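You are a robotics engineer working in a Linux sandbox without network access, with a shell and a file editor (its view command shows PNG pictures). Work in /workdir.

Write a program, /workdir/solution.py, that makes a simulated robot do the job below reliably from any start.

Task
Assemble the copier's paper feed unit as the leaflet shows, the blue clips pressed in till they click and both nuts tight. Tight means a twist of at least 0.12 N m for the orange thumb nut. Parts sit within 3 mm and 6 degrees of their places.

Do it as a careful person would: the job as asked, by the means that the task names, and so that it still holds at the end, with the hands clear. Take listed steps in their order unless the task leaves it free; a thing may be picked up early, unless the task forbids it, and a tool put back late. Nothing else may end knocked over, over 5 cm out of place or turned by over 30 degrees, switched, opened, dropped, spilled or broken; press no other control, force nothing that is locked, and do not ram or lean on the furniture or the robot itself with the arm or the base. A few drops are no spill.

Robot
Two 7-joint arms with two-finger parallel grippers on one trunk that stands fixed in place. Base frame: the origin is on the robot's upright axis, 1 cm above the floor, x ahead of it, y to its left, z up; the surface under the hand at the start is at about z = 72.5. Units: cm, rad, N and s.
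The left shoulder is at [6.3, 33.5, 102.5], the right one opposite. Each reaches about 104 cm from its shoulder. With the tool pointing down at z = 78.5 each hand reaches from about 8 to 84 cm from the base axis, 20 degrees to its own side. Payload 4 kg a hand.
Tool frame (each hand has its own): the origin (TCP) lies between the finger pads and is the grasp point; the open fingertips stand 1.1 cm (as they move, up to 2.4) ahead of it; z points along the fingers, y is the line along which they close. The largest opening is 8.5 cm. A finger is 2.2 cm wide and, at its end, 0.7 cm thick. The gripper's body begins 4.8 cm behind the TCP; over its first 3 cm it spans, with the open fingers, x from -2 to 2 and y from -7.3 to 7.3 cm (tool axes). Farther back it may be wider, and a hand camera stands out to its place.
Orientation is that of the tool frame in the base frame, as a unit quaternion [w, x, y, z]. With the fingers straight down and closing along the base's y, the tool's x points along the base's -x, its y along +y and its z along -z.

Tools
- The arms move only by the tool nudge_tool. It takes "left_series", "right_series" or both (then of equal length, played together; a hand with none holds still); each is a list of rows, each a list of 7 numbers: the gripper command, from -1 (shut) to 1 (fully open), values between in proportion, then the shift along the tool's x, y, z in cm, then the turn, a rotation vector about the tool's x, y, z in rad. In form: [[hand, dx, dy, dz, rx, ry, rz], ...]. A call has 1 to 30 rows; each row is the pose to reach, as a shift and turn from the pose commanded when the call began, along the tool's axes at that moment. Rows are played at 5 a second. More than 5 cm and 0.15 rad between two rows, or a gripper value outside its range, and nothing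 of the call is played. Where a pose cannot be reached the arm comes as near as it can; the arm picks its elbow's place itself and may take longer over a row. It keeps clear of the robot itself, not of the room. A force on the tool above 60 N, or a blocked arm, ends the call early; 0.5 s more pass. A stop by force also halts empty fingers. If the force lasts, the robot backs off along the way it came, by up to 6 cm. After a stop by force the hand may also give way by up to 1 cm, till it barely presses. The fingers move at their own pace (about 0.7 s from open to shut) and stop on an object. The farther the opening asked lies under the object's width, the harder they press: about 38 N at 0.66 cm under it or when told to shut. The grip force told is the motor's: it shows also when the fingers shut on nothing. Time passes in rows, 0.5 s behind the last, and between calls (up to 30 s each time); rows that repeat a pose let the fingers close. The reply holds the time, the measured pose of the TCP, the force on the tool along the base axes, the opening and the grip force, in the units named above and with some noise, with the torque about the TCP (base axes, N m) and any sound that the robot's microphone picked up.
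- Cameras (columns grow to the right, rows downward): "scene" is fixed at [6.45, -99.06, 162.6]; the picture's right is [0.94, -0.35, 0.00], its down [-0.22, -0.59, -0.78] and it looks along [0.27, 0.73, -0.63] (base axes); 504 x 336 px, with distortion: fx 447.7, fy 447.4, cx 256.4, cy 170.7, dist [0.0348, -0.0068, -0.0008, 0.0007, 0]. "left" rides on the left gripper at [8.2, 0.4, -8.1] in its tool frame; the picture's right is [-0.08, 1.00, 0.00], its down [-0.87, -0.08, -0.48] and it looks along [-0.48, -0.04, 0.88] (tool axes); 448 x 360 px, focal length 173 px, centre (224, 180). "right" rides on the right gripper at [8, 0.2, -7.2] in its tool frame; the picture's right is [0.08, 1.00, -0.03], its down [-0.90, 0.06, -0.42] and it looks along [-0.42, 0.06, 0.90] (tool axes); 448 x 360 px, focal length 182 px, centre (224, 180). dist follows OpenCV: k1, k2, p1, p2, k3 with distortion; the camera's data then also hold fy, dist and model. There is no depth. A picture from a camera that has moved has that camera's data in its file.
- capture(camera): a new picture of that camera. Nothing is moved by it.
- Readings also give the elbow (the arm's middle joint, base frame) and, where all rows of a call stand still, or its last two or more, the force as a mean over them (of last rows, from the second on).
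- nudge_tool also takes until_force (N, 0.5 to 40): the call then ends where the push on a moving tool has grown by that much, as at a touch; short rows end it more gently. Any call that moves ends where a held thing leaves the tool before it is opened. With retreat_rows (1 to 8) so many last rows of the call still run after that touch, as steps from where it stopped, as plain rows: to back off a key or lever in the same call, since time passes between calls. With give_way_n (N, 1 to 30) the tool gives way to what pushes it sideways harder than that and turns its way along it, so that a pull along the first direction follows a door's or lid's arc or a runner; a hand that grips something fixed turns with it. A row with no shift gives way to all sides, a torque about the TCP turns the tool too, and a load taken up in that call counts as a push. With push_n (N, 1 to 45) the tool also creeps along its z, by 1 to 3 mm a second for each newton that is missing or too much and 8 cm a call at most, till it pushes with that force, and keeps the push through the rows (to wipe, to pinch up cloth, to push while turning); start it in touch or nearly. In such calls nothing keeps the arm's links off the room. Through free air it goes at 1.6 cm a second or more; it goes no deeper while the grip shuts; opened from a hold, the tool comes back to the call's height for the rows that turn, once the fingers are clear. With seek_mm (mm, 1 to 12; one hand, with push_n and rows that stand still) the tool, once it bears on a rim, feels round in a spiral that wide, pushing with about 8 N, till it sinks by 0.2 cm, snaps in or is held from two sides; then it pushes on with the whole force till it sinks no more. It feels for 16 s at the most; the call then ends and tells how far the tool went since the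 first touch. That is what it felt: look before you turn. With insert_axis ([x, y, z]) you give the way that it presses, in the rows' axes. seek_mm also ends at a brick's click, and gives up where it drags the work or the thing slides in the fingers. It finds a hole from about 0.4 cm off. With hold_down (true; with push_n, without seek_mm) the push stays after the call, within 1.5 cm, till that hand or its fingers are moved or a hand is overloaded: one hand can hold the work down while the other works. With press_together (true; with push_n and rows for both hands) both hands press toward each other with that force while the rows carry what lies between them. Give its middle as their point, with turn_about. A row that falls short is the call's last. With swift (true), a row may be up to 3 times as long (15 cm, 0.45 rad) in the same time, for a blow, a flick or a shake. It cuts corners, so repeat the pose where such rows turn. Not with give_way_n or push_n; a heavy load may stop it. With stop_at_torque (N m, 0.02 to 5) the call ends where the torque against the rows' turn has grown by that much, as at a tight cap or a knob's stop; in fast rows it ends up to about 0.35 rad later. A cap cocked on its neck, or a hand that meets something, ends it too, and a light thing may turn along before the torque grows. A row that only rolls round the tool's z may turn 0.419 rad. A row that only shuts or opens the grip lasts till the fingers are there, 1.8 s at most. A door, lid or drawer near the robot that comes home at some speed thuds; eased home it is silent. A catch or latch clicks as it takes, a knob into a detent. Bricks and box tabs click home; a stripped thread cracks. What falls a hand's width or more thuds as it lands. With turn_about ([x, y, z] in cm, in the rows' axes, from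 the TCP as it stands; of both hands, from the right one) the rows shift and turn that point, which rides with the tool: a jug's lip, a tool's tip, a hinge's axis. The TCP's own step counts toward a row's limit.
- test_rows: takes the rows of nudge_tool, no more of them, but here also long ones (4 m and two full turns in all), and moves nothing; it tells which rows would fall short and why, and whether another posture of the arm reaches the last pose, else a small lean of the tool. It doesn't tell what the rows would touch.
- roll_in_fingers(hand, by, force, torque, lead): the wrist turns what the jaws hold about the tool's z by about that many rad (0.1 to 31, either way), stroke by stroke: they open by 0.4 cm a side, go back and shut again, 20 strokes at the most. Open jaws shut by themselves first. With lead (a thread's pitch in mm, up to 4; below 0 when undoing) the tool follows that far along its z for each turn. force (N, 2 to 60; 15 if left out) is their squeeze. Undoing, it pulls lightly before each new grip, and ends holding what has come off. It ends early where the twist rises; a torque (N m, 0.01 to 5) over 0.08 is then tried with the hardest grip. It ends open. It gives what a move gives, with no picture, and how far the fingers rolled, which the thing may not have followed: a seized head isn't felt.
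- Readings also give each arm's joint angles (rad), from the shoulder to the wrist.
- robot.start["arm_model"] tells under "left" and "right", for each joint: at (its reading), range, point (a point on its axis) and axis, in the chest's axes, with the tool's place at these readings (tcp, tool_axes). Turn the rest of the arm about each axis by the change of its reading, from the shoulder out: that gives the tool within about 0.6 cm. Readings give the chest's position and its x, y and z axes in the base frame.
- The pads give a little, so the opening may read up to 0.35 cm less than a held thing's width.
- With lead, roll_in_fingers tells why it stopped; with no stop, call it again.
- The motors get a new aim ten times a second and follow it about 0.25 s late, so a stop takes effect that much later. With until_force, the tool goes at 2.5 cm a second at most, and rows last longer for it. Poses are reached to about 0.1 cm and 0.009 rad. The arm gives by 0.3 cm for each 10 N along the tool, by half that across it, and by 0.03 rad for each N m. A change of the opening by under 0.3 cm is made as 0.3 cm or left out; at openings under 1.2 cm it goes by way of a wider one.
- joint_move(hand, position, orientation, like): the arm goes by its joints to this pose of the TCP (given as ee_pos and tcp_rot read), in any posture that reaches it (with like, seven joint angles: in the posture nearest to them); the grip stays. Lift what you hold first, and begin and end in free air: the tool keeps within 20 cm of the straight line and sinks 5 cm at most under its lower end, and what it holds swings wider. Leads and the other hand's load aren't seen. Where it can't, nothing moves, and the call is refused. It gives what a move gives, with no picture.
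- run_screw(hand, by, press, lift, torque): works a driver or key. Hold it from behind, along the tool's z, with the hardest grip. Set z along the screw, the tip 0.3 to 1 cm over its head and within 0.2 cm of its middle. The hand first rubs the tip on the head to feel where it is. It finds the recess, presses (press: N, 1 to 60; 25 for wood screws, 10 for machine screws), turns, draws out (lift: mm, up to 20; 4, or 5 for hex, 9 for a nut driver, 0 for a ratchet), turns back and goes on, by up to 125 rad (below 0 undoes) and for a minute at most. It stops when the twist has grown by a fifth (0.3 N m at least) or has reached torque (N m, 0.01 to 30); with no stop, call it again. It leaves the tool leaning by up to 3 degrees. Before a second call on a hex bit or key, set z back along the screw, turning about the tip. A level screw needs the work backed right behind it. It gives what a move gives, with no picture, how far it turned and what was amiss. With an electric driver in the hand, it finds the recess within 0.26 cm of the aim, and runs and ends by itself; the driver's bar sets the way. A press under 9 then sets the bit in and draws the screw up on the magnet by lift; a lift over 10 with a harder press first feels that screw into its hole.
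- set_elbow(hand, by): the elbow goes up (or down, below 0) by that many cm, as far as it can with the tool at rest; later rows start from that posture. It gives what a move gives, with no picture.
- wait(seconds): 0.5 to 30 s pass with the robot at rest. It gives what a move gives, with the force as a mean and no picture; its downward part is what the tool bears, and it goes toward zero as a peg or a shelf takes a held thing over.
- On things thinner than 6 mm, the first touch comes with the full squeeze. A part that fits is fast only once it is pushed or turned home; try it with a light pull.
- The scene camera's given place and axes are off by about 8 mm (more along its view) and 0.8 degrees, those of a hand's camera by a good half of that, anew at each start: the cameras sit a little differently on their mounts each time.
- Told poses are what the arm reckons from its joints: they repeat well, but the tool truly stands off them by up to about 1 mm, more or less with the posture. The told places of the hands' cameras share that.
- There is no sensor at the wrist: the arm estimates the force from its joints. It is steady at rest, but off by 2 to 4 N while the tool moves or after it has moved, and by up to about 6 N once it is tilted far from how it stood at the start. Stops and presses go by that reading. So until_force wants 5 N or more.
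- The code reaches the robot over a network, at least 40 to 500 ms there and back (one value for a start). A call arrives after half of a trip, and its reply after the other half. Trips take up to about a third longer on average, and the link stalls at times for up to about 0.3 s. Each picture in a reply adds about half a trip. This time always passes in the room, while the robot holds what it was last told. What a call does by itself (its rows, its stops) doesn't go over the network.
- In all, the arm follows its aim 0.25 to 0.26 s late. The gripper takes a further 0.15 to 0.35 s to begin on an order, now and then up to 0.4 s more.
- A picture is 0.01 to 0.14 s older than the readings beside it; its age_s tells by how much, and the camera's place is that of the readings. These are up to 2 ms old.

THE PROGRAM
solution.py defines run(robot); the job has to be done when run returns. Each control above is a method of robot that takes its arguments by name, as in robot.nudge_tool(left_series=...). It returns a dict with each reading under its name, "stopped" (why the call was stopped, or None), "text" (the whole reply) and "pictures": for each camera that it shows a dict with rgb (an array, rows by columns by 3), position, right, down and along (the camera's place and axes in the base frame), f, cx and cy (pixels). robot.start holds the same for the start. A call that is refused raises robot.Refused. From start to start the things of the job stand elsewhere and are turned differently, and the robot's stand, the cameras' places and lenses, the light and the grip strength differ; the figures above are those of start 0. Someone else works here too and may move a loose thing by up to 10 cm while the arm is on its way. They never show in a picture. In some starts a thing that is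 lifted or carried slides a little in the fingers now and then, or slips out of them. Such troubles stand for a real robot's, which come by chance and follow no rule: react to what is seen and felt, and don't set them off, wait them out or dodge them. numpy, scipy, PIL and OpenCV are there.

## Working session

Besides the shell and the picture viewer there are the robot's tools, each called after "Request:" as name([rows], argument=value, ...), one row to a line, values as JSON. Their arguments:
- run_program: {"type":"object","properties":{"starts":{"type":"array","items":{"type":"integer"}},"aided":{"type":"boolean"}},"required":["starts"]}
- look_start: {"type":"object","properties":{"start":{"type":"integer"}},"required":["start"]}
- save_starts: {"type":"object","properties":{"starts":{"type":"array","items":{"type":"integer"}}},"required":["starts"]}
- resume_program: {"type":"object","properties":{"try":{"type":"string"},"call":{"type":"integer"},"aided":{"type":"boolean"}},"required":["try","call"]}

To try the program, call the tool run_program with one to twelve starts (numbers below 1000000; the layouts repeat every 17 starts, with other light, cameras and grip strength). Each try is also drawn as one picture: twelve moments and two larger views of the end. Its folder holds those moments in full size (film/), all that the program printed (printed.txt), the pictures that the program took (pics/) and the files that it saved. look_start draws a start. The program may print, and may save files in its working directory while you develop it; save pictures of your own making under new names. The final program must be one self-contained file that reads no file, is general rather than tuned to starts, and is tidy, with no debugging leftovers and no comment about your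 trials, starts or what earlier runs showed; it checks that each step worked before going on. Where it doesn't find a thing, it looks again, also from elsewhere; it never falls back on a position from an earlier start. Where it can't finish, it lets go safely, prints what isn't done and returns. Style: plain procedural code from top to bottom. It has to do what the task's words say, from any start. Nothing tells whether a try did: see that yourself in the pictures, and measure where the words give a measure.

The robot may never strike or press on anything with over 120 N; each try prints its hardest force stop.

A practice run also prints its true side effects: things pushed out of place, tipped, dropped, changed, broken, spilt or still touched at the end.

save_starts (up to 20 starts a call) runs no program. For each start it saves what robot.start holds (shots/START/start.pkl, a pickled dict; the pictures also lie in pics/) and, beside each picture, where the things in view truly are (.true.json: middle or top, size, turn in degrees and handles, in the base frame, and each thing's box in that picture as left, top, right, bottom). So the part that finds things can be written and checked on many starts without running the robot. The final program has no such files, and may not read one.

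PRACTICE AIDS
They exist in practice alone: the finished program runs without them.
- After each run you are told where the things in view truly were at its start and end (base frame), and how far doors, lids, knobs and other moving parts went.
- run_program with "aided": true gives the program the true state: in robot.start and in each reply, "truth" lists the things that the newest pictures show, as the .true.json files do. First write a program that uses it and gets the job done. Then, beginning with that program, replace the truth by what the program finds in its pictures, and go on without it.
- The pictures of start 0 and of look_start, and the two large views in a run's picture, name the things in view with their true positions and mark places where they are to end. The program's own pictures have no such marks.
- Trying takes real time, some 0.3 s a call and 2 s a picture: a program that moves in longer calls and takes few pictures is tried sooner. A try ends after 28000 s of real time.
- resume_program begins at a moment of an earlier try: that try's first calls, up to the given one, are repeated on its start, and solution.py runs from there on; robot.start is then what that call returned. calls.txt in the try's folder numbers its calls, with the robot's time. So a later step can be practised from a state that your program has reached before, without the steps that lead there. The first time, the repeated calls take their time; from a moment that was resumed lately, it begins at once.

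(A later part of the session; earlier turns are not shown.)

```bash
cd /workdir && cat build.sh && wc -l src/*.py && cat src/s3_move.py
```

```text
#!/bin/bash
# build.sh [extra dev files]
cd /workdir; cat src/s*.py "$@" > solution.py; python -m py_compile solution.py && wc -l solution.py
  265 src/s1_geom.py
  220 src/s2_see.py
  289 src/s3_move.py
  269 src/s4_find.py
  133 src/s5_plan.py
  242 src/s6_job.py
 1418 total
# ---------------------------------------------------------------- moving

WRIST_RANGE = 25.0, 73.0
TABLE = 74.0  # a first guess at the height of the work


class Setback(Exception):
    """A step did not work and has to be tried anew."""


def reading(arm, name):
    return np.array(job.reply[arm.name + "_" + name], float)


def measured(arm):
    pose = shift(reading(arm, "ee_pos"))
    pose[:3, :3] = Rotation.from_quat(np.roll(reading(arm, "tcp_rot"), -1)).as_matrix()
    return pose


def wrist(arm, pose):
    """Where the wrist stands from the shoulder."""
    return apply(pose, -30.9 * Z) - arm.shoulder


def split(arm, pose):
    """Position, lean and yaw of the tool. The yaw is counted so that no path crosses the wrist's stop."""
    lean, stop = swing(-Z, pose[:3, 2]), heading(wrist(arm, pose))
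    return np.r_[at(pose), lean, stop - (stop - heading((turn(-lean) @ pose @ DOWN)[:3, 0])) % (2 * np.pi)]


def eased(arm, pose):
    """The pose, moved level where the wrist would be too near the shoulder or too far from it."""
    out = wrist(arm, pose)
    near, far = np.sqrt(np.maximum(np.square(WRIST_RANGE) - out[2] ** 2, 0))
    return shift(unit(out * [1, 1, 0]) * (np.clip(norm(out[:2]), near, far) - norm(out[:2]))) @ pose


def twist(arm, pose):
    """About how far the wrist is rolled from the middle of its range."""
    return split(arm, pose)[6] + np.pi - heading(wrist(arm, pose))


def whole_turns(angle):
    return 2 * np.pi * round(angle / (2 * np.pi))


def path(arm, corners, step=4.5, turn_step=0.14, start=None):
    """Poses at most a step apart that lead through the corners."""
    poses, corners = [], [split(arm, pose) for pose in [arm.pose if start is None else start] + corners]
    if start is None:
        corners[0][6] += whole_turns(-arm.side * reading(arm, "joint angles")[6] - twist(arm, arm.pose))
    for a, b in zip(corners, corners[1:]):
        if norm(b[:2] - a[:2]) < 6 and abs(b[6] - a[6]) > 6:
            b[6] -= whole_turns(b[6] - a[6])
        least = int(max(norm(b[:3] - a[:3]) / step, abs(b[6] - a[6]) / turn_step)) + 1
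        for count in range(least, least + 60):
            leg = [nudged(x) @ turn(Z * x[6]) @ DOWN for x in np.linspace(a, b, count + 1)]
            leg[1:-1] = [eased(arm, pose) for pose in leg[1:-1]]
            moves = inv(leg[:-1]) @ leg[1:]
            if all(norm(at(move)) <= step and np.trace(move) >= 2 + 2 * np.cos(turn_step) for move in moves):
                break
        poses += leg[1:]
    return poses


def series(arm, poses):
    grip = float(np.clip(arm.opening / 4.25 - 1, -1, 1))
    steps = inv(arm.pose) @ np.array(poses)
    return {arm.name + "_series": [[grip, *at(step).tolist(), *turn_of(step).tolist()] for step in steps]}


def play(arm, poses, **options):
    """Moves the tool through the poses and tells whether it got to the last one."""
    for first in range(0, len(poses), 21):
        batch = poses[first:first + 21]
        job.reply = job.robot.nudge_tool(**series(arm, batch), **options)
        job.sounds += str(job.reply.get("heard") or "")
        stopped, error = job.reply["stopped"] or "", inv(batch[-1]) @ measured(arm)
        reached = not stopped and norm(at(error)) < 0.4 and norm(turn_of(error)) < 0.04
        if "row's line" in stopped and len(batch) > 1:
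            way = unit(at(batch[-1]) - at(batch[-2]))
            arm.pose = shift(way * (way @ (at(measured(arm)) - at(batch[-1])))) @ batch[-1]
        elif reached and "push_n" not in options:
            arm.pose = batch[-1] @ nudged(0.25 * np.r_[at(error), turn_of(error)] * (norm(at(error)) < 0.15))
        else:
            arm.pose = measured(arm)
        if arm.held and reading(arm, "gripper_width") < arm.width - 0.25:
            raise Setback(f"the {arm.held.kind} slipped")
        if not reached:
            return False
    return True


def glide(arm, goal, step=4.5, **options):
    return play(arm, path(arm, [goal], step), **options)


def set_opening(arm, opening):
    arm.opening = opening
    play(arm, [arm.pose] * 2)
    return float(reading(arm, "gripper_width"))


def gap_between(shape, pose, thing):
    """About how far a placed shape is from a thing, up to 2 cm."""
    gap = 2.0
    for a, b, change in ((shape, thing.shape, inv(thing.pose) @ pose), (thing.shape, shape, inv(pose) @ thing.pose)):
        points = apply(change, a.points)
        points = points[((points > b.low - 2) & (points < b.high + 2)).all(1)]
        gap = min(gap, outside(b, points).min()) if len(points) else gap
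    return gap


def fits(shape, pose, margin, but=None):
    """Whether a placed shape keeps clear of everything."""
    return all(gap_between(shape, pose, thing) > margin + thing.slack
               for thing in [job.room, job.frame, job.fixtures] + job.parts if thing is not but)


def hand_fits(arm, pose, opening, margin, but=None):
    opening = round(opening, 1)
    if opening not in arm.shapes:
        arm.shapes[opening] = make_shape(arm_solids(opening, at(arm.told_mount)), 0.8)
        arm.shapes[opening].points = np.r_[arm.shapes[opening].points, arm.shapes[opening].corners]
    return fits(arm.shapes[opening], pose, margin, but or arm.held)


def detour(start, goal):
    """Points, if any are needed, that lead a carried part round the frame rather than over it."""
    def cost(points):
        way = apply(inv(job.frame.pose), [at(start), *points, at(goal)])[:, :2]
        over = (abs(np.linspace(way[:-1], way[1:], 40)) < [10.5, 7]).all(2).mean(0)
        return norm(way[1:] - way[:-1], axis=1) @ (1 + 6 * over) + 3 * len(points)

    ring = apply(job.frame.pose, grid([-13, 0, 13], [-9, 9], [0]))
    return min((points for count in range(3) for points in product(ring, repeat=count)), key=cost)


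def route(arm, start, goal):
    """The corners of the way to a pose: up, across as low as is clear, and down."""
    by = detour(start, goal) if arm.held and arm.held.kind not in LONG else ()
    now = reading(arm, "gripper_width")
    openings = [arm.width] if arm.held else np.linspace(arm.opening, now, int(abs(now - arm.opening) / 3 + 1.9))
    for level in job.frame.pose[2, 3] + np.array([6, 8, 10, 12, 14, 18, 22]):
        corners = [eased(arm, shift(Z * max(0, level - pose[2, 3])) @ pose)
                   for pose in (start, *(shift(point) @ attitude(goal) for point in by), goal)]
        if all(hand_fits(arm, pose, opening, 0.7)
               and (not arm.held or fits(arm.held.shape, pose @ arm.in_hand, 0.7, arm.held))
               for pose in path(arm, corners[1:], 2, start=corners[0]) for opening in openings):
            break
    return corners[int(level <= start[2, 3]):len(corners) - int(level <= goal[2, 3])] + [goal]


def across(arm, pose):
    """How far the arm is swung across the chest."""
    return -arm.side * heading(wrist(arm, pose))


def in_range(arm, pose):
    return (WRIST_RANGE[0] + 0.3 < norm(wrist(arm, pose)) < WRIST_RANGE[1] - 0.3 and abs(twist(arm, pose)) < 2.9
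            and across(arm, pose) < 1.25)


def reachable(arm, corners):
    try:
        return "fall short" not in job.robot.test_rows(**series(arm, path(arm, corners, 40, 1.3)))["text"]
    except job.robot.Refused:
        return False


def travel(arm, goal):
    if not any(play(arm, path(arm, route(arm, arm.pose, goal))) for _ in range(2)):
        arm.failed.append(goal)
        raise Setback(f"the {arm.name} hand fell short")


def try_travel(arm, goal):
    corners = in_range(arm, goal) and route(arm, arm.pose, goal)
    return corners and reachable(arm, corners) and play(arm, path(arm, corners))


def park(arm):
    if norm(at(arm.pose) - at(arm.home)) > 1:
        play(arm, path(arm, route(arm, arm.pose, arm.home)))


def make_room(arm):
    for other in job.arms:
        if other is not arm:
            park(other)


def viewpoint(arm, target, yaw, lean, distance, aside=0.0):
    """The tool's pose from which its camera sees the target clear of the fingers."""
    sight = unit(np.array([-0.3, aside, 0.95]))
    return shift(target) @ turn(Z * yaw) @ DOWN @ turn(-Y * lean) @ shift(-at(arm.mount) - distance * sight)


# ---------------------------------------------------------------- calibration

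def set_frame(pose, scale):
    job.scale = scale
    job.frame = Record(pose=pose, slack=0, shape=make_shape(frame_solids(), 0.25, scale))
    job.room = Record(pose=pose, slack=0, shape=make_shape(room_solids(), 4, scale))
    job.fixtures = Record(pose=pose, slack=0.15, shape=make_shape(fixture_solids(), 0.5, scale))


def fit_frame(arm, views, spread, reaches):
    """Fits the camera's mount and the frame's pose and size to pictures taken from several sides."""
    mount, pose = arm.mount, job.frame.pose

    def frame_pose(x):
        return pose @ shift(x[6:9]) @ turn(Z * x[9])

    def place(x):
        to_camera, sized = inv(mount @ nudged(x)), frame_pose(x) @ np.diag([1 + x[10]] * 3 + [1])
        return [to_camera] + [to_camera @ inv(view.tool) @ shift(slack) @ sized
                              for view, slack in zip(views, x[11:].reshape(-1, 3))]

    x, agree = adjust([(views[0], finger_outline)] + [(view, frame_outline) for view in views], place,
                      [0.2, 0.2, 0.3] + [0.015] * 3 + spread + [0.02] * 3 * len(views), reaches)
    arm.mount = mount @ nudged(x)
    set_frame(frame_pose(x), job.scale * (1 + x[10]))
    return agree[1:]


def white_balance(views):
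    """The gains that make the frame's steel plate grey."""
    tints = []
    for view in views:
        seen = apply(inv(camera(view)) @ job.frame.pose, grid(span(4, 0.5), 1.8 + span(2, 0.5), [0.6]))
        colours = sample(view.image, pixels(view, seen)[None])[0][in_sight(view, seen)]
        tints += [c.mean() / c for c in colours if 40 < c.min() and c.max() < 235]
    return np.median(tints, 0).astype(np.float32) if tints else np.ones(3, np.float32)


def calibrate(arm, spread):
    """Looks at the frame from all sides; tells whether the pictures agree with it."""
    make_room(arm)
    arm.opening, views = 8.5, []
    for yaw, lean, distance in ((0, 0.05, 25), (0, 0.35, 24), (0.8, 0.1, 21), (1.57, 0.25, 23), (3.14, -0.3, 22),
                                (3.14, 0.1, 23), (4.7, -0.05, 22)):
        if try_travel(arm, viewpoint(arm, at(job.frame.pose) + 2 * Z, arm.side * yaw, lean, distance)):
            views.append(snap(arm))
            fit_frame(arm, views, spread, [10, 8, 6, 4, 3, 2])
    if len(views) < 3:
        return False
    arm.balance = arm.balance * white_balance(views)
    return np.median(fit_frame(arm, views, spread, [2, 1.5, 1.5])) > 0.6


def set_up(robot):
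    job.robot, job.reply, job.arms, job.parts = robot, robot.start, [], []
    job.sounds, job.setbacks, job.trouble, job.frame_known = "", 0, "it took too many moves", False
    set_frame(shift([-40, 0, 80]), 0.96)
    for name, side in (("right", -1), ("left", 1)):
        arm = Record(name=name, side=side, opening=8.5, balance=np.ones(3, np.float32), held=None,
                     shapes={}, failed=[])
        arm.pose = measured(arm)
        arm.mount = arm.told_mount = inv(arm.pose) @ told_pose(robot.start["pictures"][name])
        arm.shoulder = (np.array(robot.start["arm_model"][name]["point"][1]) @ robot.start["chest axes"]
                        + robot.start["chest position"])
        arm.home = shift([arm.shoulder[0] + 38, side * 50, arm.pose[2, 3] - 4]) @ turn(Z * np.pi) @ DOWN
        job.arms.append(arm)
        mount_from_fingers(snap(arm))


def find_frame():
    """Finds the frame, and by it learns how both hand cameras sit. The known parts move along with it."""
    (right, left), before = job.arms, job.frame.pose
    for x, y in ((55, -5), (45, 10), (65, 10), (45, -20), (65, -20), (55, 0)):
        agree, pose = spot_frame(snap(right), TABLE)
        if agree > 0.55:
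            set_frame(pose, job.scale)
            if calibrate(right, [1, 1, 1, 0.05, 0.04]) and calibrate(left, [0.1, 0.1, 0.1, 0.005, 0.001]):
                break
        make_room(right)
        try_travel(right, viewpoint(right, [x, y, TABLE], -np.pi / 2, 0, 32))
    else:
        set_frame(before, job.scale)
        raise Setback("the frame is not to be seen")
    job.shapes = {kind: make_shape(solids, 0.25 if kind in LONG else 0.14, job.scale)
                  for kind, solids in part_solids().items()}
    for part in job.parts:
        part.pose = job.frame.pose @ inv(before) @ part.pose
    job.frame_known, job.last_seen = True, at(job.frame.pose)
```

```bash
cd /workdir && cat src/s5_plan.py src/s6_job.py
```

```text
# ---------------------------------------------------------------- choosing a grip

PINCHES = {  # closing axis, width, the point between the pads, how far the tips may go past it; the first is for fitting
    "spring": [(Y, 1.32, (0, 0, 0.15), 0.55)],
    "pad": [(Y, 1.8, (0, 0, 0), 0.45), (X, 4.0, (0, 0, 0), 0.45)],
    "bearing": [(X, 1.51, (0, 0, 0.2), 0.6), (Y, 2.2, (0, 0, 0.2), 0.6), (Z, 1.8, (0, 0, 0), 0.4)],
    "green shaft": [(Y, 2.58, (0.4, 0, 0), 0.8)],
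    "black shaft": [(Y, 0.8, (1.0, 0, 0), 0.7)],
    "clip": [(Y, 1.76, (0, 0, 0.65), 0.65), (Y, 3.0, (0, 0, -0.24), 0.4), (X, 1.36, (0, 0, -0.24), 0.4),
             (Z, 1.92, (0, 0, 0), 0.4)],
    "guide": [(Y, 0.38, (0, 0, 0.35), 0.42), (Y, 3.0, (0, 0, -0.3), 0.4)],
    "nut": [(Y, 1.98, (0, 0, 0.3), 0.5)],
}
HOVER = 5.0


def symmetries(kind):
    if kind in ROUND:
        return [turn(Z * k * np.pi / 6) for k in range(12)]
    if "shaft" in kind:
        return [turn(X * roll) for roll in (0, -0.2, 0.2, -0.4, 0.4)]
    return [np.eye(4), turn(Z * np.pi)]


def lean_of(pose):
    return np.arccos(np.clip(-pose[2, 2], -1, 1))


def backed(pose, distance):
    return pose @ shift(-Z * distance)


def grips(part, pinches, leans):
    """The ways to take a part as it lies: for each, the tool's pose in the part's axes with the tips at the point."""
    found = []
    for (rank, (axis, width, point, depth)), same in product(enumerate(pinches), symmetries(part.kind)):
        axis, down = same[:3, :3] @ axis, -part.pose[2, :3]
        for sign, lean in product(SIDES if "shaft" in part.kind or axis[2] else [1], leans):
            if abs(axis @ down) < 0.45:
                pose, along = shift(job.scale * np.array(point)), unit(down - axis * (axis @ down))
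                pose[:3, :3] = np.c_[np.cross(sign * axis, along), sign * axis, along]
                if along[2] < -0.9 and "shaft" not in part.kind:
                    pose = turned(pose, swing(along, -Z))
                pose = backed(pose @ turn(Y * lean), fingertip(width * job.scale) + 0.35 * abs(np.sin(2 * lean)))
                found.append(Record(pose=pose, width=width * job.scale, depth=depth * job.scale, cost=0.3 * rank))
    return found


def effort(arm, pose):
    """How awkward a pose is for an arm."""
    stretch = norm(wrist(arm, pose))
    failures = sum(norm(at(pose) - at(other)) < 8 and np.trace(inv(pose) @ other) > 3.6 for other in arm.failed)
    return (2 * lean_of(pose) + max(abs(twist(arm, pose)) - 1.8, 0) + 3 * max(across(arm, pose) - 0.85, 0)
            + 0.02 * stretch + 0.15 * max(stretch - 68, 32 - stretch, 0) + 2 * failures)


def bites(arm, part, grip):
    """The tool's poses in the part's axes, deepest first, at which the open fingers find room round it."""
    fingers, found = make_shape(finger_solids(grip.width + 0.1), 0.4), []
    if hand_fits(arm, backed(part.pose @ grip.pose, HOVER - grip.depth), 8.5, 0.4):
        asides = [0] + [-0.3, 0.3, -0.6, 0.6] * (part.kind not in ROUND)
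        for depth, aside in product(np.arange(grip.depth, 0.05, -0.07), asides):
            pose = grip.pose @ shift([aside, 0, depth])
            if gap_between(fingers, part.pose @ pose, part) > 0.04:
                found += [(abs(aside) / 2 - depth - spare / 3, pose, spare) for spare in (1.0, 0.5)]
    return (bite for _, *bite in sorted(found, key=lambda bite: bite[0])
            if hand_fits(arm, part.pose @ bite[0], grip.width + bite[1], 0.1, part))


def plan_move(part, targets, pinches, leans):
    """The easiest hand and grip that take a part to one of the targets, each given as (pose, cost); or None."""
    options, chance = [], np.random.default_rng(job.setbacks)
    for arm, grip in product(job.arms, grips(part, pinches, leans)):
        start = part.pose @ grip.pose
        if in_range(arm, start) and in_range(arm, backed(start, HOVER)):
            ends = [(cost, pose @ same) for pose, cost in targets for same in symmetries(part.kind)]
            ends = [(cost + effort(arm, end @ grip.pose) + 0.1 * norm(turn_of(inv(part.pose) @ end)), end)
                    for cost, end in ends if lean_of(end @ grip.pose) < 1.1 and in_range(arm, end @ grip.pose)]
            ends = sorted(ends, key=lambda end: end[0])[:24]
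            if ends:
                cost = grip.cost + effort(arm, start) + ends[0][0] + 0.5 * max(job.setbacks - 1, 0) * chance.random()
                options.append((cost, arm, grip, [end for _, end in ends]))
    tests = 0
    for _, arm, grip, ends in sorted(options, key=lambda option: option[0]):
        clear = ((pose, spare, end) for pose, spare in bites(arm, part, grip) for end in ends
                 if hand_fits(arm, end @ pose, grip.width + 0.6, 0.1, part))
        for pose, spare, end in islice(clear, 2 if tests < 24 else 0):
            start, tests = part.pose @ pose, tests + 1
            laden = Record(**{**vars(arm), "held": part, "in_hand": inv(pose), "width": grip.width})
            make_room(arm)
            if reachable(arm, route(arm, arm.pose, backed(start, HOVER)) + [start] + route(laden, start, end @ pose)):
                return Record(arm=arm, part=part, grip=pose, width=grip.width, spare=spare, target=end)


def rest_of(part):
    """Which of its kind's ways of lying a part is nearest to."""
    return int(np.argmax([max((turn(rest) @ same)[2, :3] @ part.pose[2, :3] for same in symmetries(part.kind))
                          for rest, _ in RESTS[part.kind]]))


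def free_places(part, rest):
    """Poses, with their costs, in which the part would lie that way on a clear patch of the board."""
    spots = apply(job.frame.pose, grid(span(33, 1), np.arange(-14, 12), [0.4]))
    room = np.min([outside(thing.shape, apply(inv(thing.pose), spots))
                   for thing in [job.frame, job.fixtures] + job.parts if thing is not part], 0)
    handy = np.mean([arm.shoulder for arm in job.arms], 0) + 40 * X
    cost = (0.5 * np.maximum(5 - room, 0) + 0.02 * norm(spots - at(part.pose), axis=1)
            + 0.03 * norm((spots - handy)[:, :2], axis=1) + 100 * (room < part.shape.high.max() + 0.5))
    height = -apply(turn(rest), part.shape.corners)[:, 2].min() - 0.4
    places = []
    for _ in range(4):
        spot = spots[cost.argmin()]
        places += [(shift(spot + Z * height) @ turn(Z * yaw) @ turn(rest), cost.min())
                   for yaw in np.arange(8) * np.pi / 4 if cost.min() < 100]
        cost[norm(spots - spot, axis=1) < 8] = 200
    return places


def plan_righting(part):
    """A move that sets the part down nearer to upright."""
    for rest, _ in RESTS[part.kind][:rest_of(part)]:
        plan = plan_move(part, free_places(part, rest), PINCHES[part.kind], (-1.0, -0.9, -0.55, 0.55, 0.9, 1.0))
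        if plan:
            return plan


def plan_shifting(part):
    """A move that sets the part down the same way up where it is easier to take, with its top to one side."""
    places = [(pose, cost + 3 * abs(pose[0, 2]) + (norm(at(pose) - at(part.pose)) < 4))
              for pose, cost in free_places(part, RESTS[part.kind][rest_of(part)][0])]
    return plan_move(part, places, PINCHES[part.kind], (0, -0.25, 0.25, -0.5, 0.5, -0.75, 0.75))


# ---------------------------------------------------------------- taking and fitting a part

ENTRY = {"spring": 0.8, "pad": 0.5, "bearing": 2.4, "green shaft": 1.05, "black shaft": 1.05, "clip": 0.54,
         "guide": 1.25, "nut": 0.84}  # how far above its seat a part can first touch
THREAD = 0.5  # how far a nut is screwed down
NUT_TORQUE = 0.2


def pick(plan):
    arm, part = plan.arm, plan.part
    arm.opening = 8.5
    travel(arm, backed(part.pose @ plan.grip, HOVER))
    if part.kind != "spring":  # its open coils show no clear outline from the side
        seen = refine(part.shape, part.pose, [snap(arm)], [0.15, 0.15, 0.005, 1e-4, 1e-4, 0.02],
                      screens=neighbours(at(part.pose), 4, part))
        log("hover", job.count, at(seen.pose) - at(part.pose), seen.agree, seen.score / part.score)
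        if seen.agree < 0.55 * part.agree or norm(at(seen.pose) - at(part.pose)) > 0.4:
            raise Setback(f"the {part.kind} has moved")
        part.pose = seen.pose
    grasp, arm.opening = part.pose @ plan.grip, plan.width + plan.spare
    play(arm, [arm.pose] + path(arm, [backed(grasp, 2.5)], 1.5))
    if not glide(arm, grasp, 0.5, until_force=8) and norm(at(measured(arm)) - at(grasp)) > 0.2:
        raise Setback(f"the fingers met something beside the {part.kind}")
    width = set_opening(arm, max(plan.width - 0.9, 0))
    log("grip", width, plan.width, float(reading(arm, "gripper_force")))
    if not -0.35 < width - plan.width < 0.15 or width < 0.2:
        set_opening(arm, max(width + 0.4, plan.width + plan.spare))
        raise Setback(f"the fingers missed the {part.kind}")
    arm.held, arm.width, arm.taken_from = part, width, part.pose
    arm.in_hand = shift(at(inv(measured(arm)) @ grasp) * [1, 0, 1]) @ inv(plan.grip)
    glide(arm, shift(Z * 1.5) @ arm.pose, 0.8)


def check_hold(arm):
    """Measures how the part sits in the fingers, and gives the picture."""
    part, view = arm.held, snap(arm)
    in_tool = [Record(**{**vars(view), "tool": np.eye(4)})]
    firm = refine(part.shape, arm.in_hand, in_tool, [0.012, 0.012, 0.012, 0.002, 0.002, 0.002])
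    sunk = sweep(part.shape, [arm.in_hand], in_tool, -np.arange(0.1, 0.8, 0.03)[:, None] * view.tool[2, :3])[0]
    slid = refine(part.shape, sunk.pose, in_tool, [0.012, 0.012, 0.1, 0.002, 0.02, 0.002])
    fit = slid if slid.score > 1.1 * firm.score + 0.7 and slid.agree > max(firm.agree + 0.1, 0.75) else firm
    log("hold", view.n, *[(at(f.pose - arm.in_hand).round(2).tolist(), round(float(turn_of(f.pose @ inv(arm.in_hand))[1]), 2), round(float(f.score), 1), round(float(f.agree), 2)) for f in (firm, slid)], "SLID" if fit is slid else "", truly(Record(**{**vars(part), "pose": view.tool @ fit.pose})))
    arm.in_hand, part.pose = fit.pose, view.tool @ fit.pose
    return view


def aim(arm, seat):
    """The tool's pose that puts the held part in its seat, by one picture of both the part and the frame."""
    view, screens = check_hold(arm), neighbours(at(job.frame.pose), 12, job.frame)

    def moved(x):
        return shift(at(seat)) @ nudged(x) @ shift(-at(seat))

    x, agree = adjust([(view, lambda view, placed: frame_outline(view, placed, screens))],
                      lambda x: [inv(camera(view)) @ moved(x) @ job.frame.pose], [0.1] * 3 + [0.002, 0.002, 0.005],
                      (6, 4, 3, 2, 1.5))
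    log("frame", x, agree)
    if agree[0] < 0.5 or norm(x[:3]) > 0.35:
        job.frame_known = False
        raise Setback("the frame has moved")
    goal = moved(x) @ seat @ inv(arm.in_hand)
    if not hand_fits(arm, goal, arm.width, -0.2):
        raise Setback(f"the {arm.held.kind} sits badly in the fingers")
    return goal


def lower(arm, goal):
    """Goes down toward the goal till something bears, and gives the height left."""
    glide(arm, shift(-Z * 0.35) @ goal, 0.15, until_force=6)
    log("lowered", at(measured(arm)) - at(goal))
    return measured(arm)[2, 3] - goal[2, 3]


def feel_in(arm, goal, enough):
    """Lowers the held part. While it bears on a rim, it circles under a light push till it sinks in."""
    height = lower(arm, goal)
    for radius in (0.06, 0.1, 0.14, 0.18, 0.23, 0.28):
        if height < enough:
            break
        play(arm, [shift([radius * np.cos(a), radius * np.sin(a), height - 0.18]) @ goal for a in np.arange(10) * 0.7])
        log("ring", radius, at(measured(arm)) - at(goal), reading(arm, "wrist_force"))
        if measured(arm)[2, 3] - goal[2, 3] < height - 0.07:
            glide(arm, shift(Z * (height - 0.2)) @ goal)
            height = lower(arm, goal)
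    return height < enough


def let_go(arm):
    arm.held.pose, arm.held = measured(arm) @ arm.in_hand, None
    set_opening(arm, arm.width + 0.6)
    glide(arm, backed(arm.pose, HOVER), 1.0)


def press_clip(arm):
    for force in (38, 45, 45):
        if not any(sound in job.sounds for sound in ("snap", "click")):
            play(arm, [arm.pose] * 10, push_n=force)
            log("push", force, job.sounds)
    if not any(sound in job.sounds for sound in ("snap", "click")):
        raise Setback("the clip did not click")


def tighten_nut(arm, goal):
    """Runs the nut down its stud and tightens it."""
    rolled = 0.0
    for _ in range(10):
        job.reply = job.robot.roll_in_fingers(hand=arm.name, by=31, torque=NUT_TORQUE, lead=0.8)
        rolled += job.reply["fingers rolled"]
        arm.pose, arm.opening = measured(arm), arm.width + 0.8
        log("roll", rolled, at(measured(arm)) - at(goal), job.reply["stopped"], job.reply.get("heard"), peek(arm))
        if "rose to the torque" in (job.reply["stopped"] or ""):
            return
        if job.reply["stopped"]:
            break
        play(arm, [shift(at(goal) + Z * max(THREAD - rolled * 0.08 / (2 * np.pi), 0.1)) @ attitude(arm.pose)])
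    raise Setback("the nut did not come tight")


def sits(part, views):
    """Whether the pictures show a part where it was put."""
    seen = refine(part.shape, part.pose, views, [0.05] * 3 + [0.01] * 3, screens=neighbours(at(part.pose), 12, part))
    log("sits", part.kind, job.count, at(seen.pose) - at(part.pose), seen.score, seen.agree, truly(part))
    return seen.agree > 0.35 and norm(at(seen.pose) - at(part.pose)) < 0.3


def fit_part(plan):
    arm, part = plan.arm, plan.part
    entry, job.sounds = ENTRY[part.kind] * job.scale, ""
    for _ in range(2):
        travel(arm, shift(Z * (entry + 1.5)) @ plan.target @ inv(arm.in_hand))
        goal = aim(arm, plan.target)
        glide(arm, shift(Z * (entry + 0.5)) @ goal, 0.5)
        goal = aim(arm, plan.target)
        glide(arm, shift(Z * (entry + 0.25)) @ goal)
        if feel_in(arm, goal, THREAD + 0.15 if part.kind == "nut" else 0.25):
            break
        glide(arm, shift(Z * (entry + 1.5)) @ goal, 0.5)
    else:
        raise Setback(f"the {part.kind} did not go in")
    if part.kind == "clip":
        press_clip(arm)
    if part.kind == "nut":
        tighten_nut(arm, goal)
    let_go(arm)
    part.pose, part.slack = goal @ arm.in_hand, 0.25 * ("shaft" in part.kind)
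    if not sits(part, [snap(arm)]) and not sits(part, look_closely(at(part.pose), 16, 0.2) or [snap(arm)]):
        forget(part)
        raise Setback(f"the {part.kind} is not in its seat")
    part.pose, part.seat = plan.target, min(SEATS[part.kind], key=lambda seat: norm(at(seat_pose(seat) - plan.target)))


def set_down(arm, place):
    travel(arm, shift(Z * 1.5) @ place @ inv(arm.in_hand))
    check_hold(arm)
    goal = place @ inv(arm.in_hand)
    glide(arm, shift(Z * 0.6) @ goal, 0.5)
    if lower(arm, goal) > 0.2:
        lower(arm, goal)
    let_go(arm)


def recover(arm):
    """Frees a hand after a setback: what it holds goes back where it lay, and what it lost counts as missing."""
    try:
        if arm.held and reading(arm, "gripper_width") > arm.opening + 0.2:
            glide(arm, shift(Z * 3) @ arm.pose, 1.0)
            set_down(arm, arm.taken_from)
    except (Setback, job.robot.Refused):
        pass
    if arm.held:
        part, arm.held = arm.held, None
        part.pose = measured(arm) @ arm.in_hand
        forget(part)
        if reading(arm, "gripper_width") > arm.opening + 0.2:
            glide(arm, shift(Z * (job.frame.pose[2, 3] - part.pose[2, 3])) @ arm.pose, 0.3, until_force=6)
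        set_opening(arm, arm.width + 0.6)
    if arm.pose[2, 3] < job.frame.pose[2, 3] + 12:
        glide(arm, backed(arm.pose, 3), 1.0)


# ---------------------------------------------------------------- the job

def seat_pose(seat):
    return job.frame.pose @ shift(job.scale * np.array(seat))


def open_seats(kind):
    return [seat_pose(seat) for seat in SEATS[kind] if all(part.seat != seat for part in job.parts)]


def advance(kind):
    """Fits one part of this kind, or makes one move that is needed before that."""
    if not job.frame_known:
        find_frame()
        survey()
    if not loose(kind):
        search(kind)
    part = inspect(loose(kind)[-1 - job.setbacks // 2 % len(loose(kind))])
    seats = [(seat, 0.05 * norm(at(seat) - at(part.pose))) for seat in open_seats(kind)]
    plan = rest_of(part) == 0 and plan_move(part, seats, PINCHES[kind][:1], [0] + [-0.2, 0.2] * (kind != "nut"))
    if plan:
        log("plan fit", plan.arm.name, at(inv(plan.grip)), split(plan.arm, part.pose @ plan.grip)[3:], split(plan.arm, plan.target @ plan.grip)[3:])
        pick(plan)
        fit_part(plan)
        return
    plan = plan_righting(part) or plan_shifting(part)
    for other in neighbours(at(part.pose), 3.5, part):
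        if not plan and other is not job.frame and other.seat is None and other.kind not in LONG:
            plan = plan_shifting(inspect(other))
    if not plan:
        raise Setback(f"no hand can take the {kind}")
    log("plan move", plan.part.kind, plan.arm.name, plan.width, at(inv(plan.grip)), split(plan.arm, plan.part.pose @ plan.grip)[3:], split(plan.arm, plan.target @ plan.grip))
    pick(plan)
    set_down(plan.arm, plan.target)


def assemble():
    """Fits the parts in the leaflet's order, and stops at the first kind that cannot be fitted."""
    for kind in SEATS:
        for _ in range(12 + 6 * len(SEATS[kind])):
            if not open_seats(kind) or job.setbacks > 8:
                break
            checkpoint(kind)
            try:
                advance(kind)
                job.setbacks = 0
            except (Setback, job.robot.Refused) as setback:
                log("SETBACK", setback)
                job.setbacks, job.trouble = job.setbacks + 1, setback
                for arm in job.arms:
                    recover(arm)
        if open_seats(kind):
            return


def run(robot):
    set_up(robot)
    assemble()
    for arm in job.arms:
        park(arm)
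    left = [f"{len(open_seats(kind))} x {kind}" for kind in SEATS if open_seats(kind)]
    print(f"Not fitted: {', '.join(left)} ({job.trouble})." if left else "The feed unit is assembled.")
```

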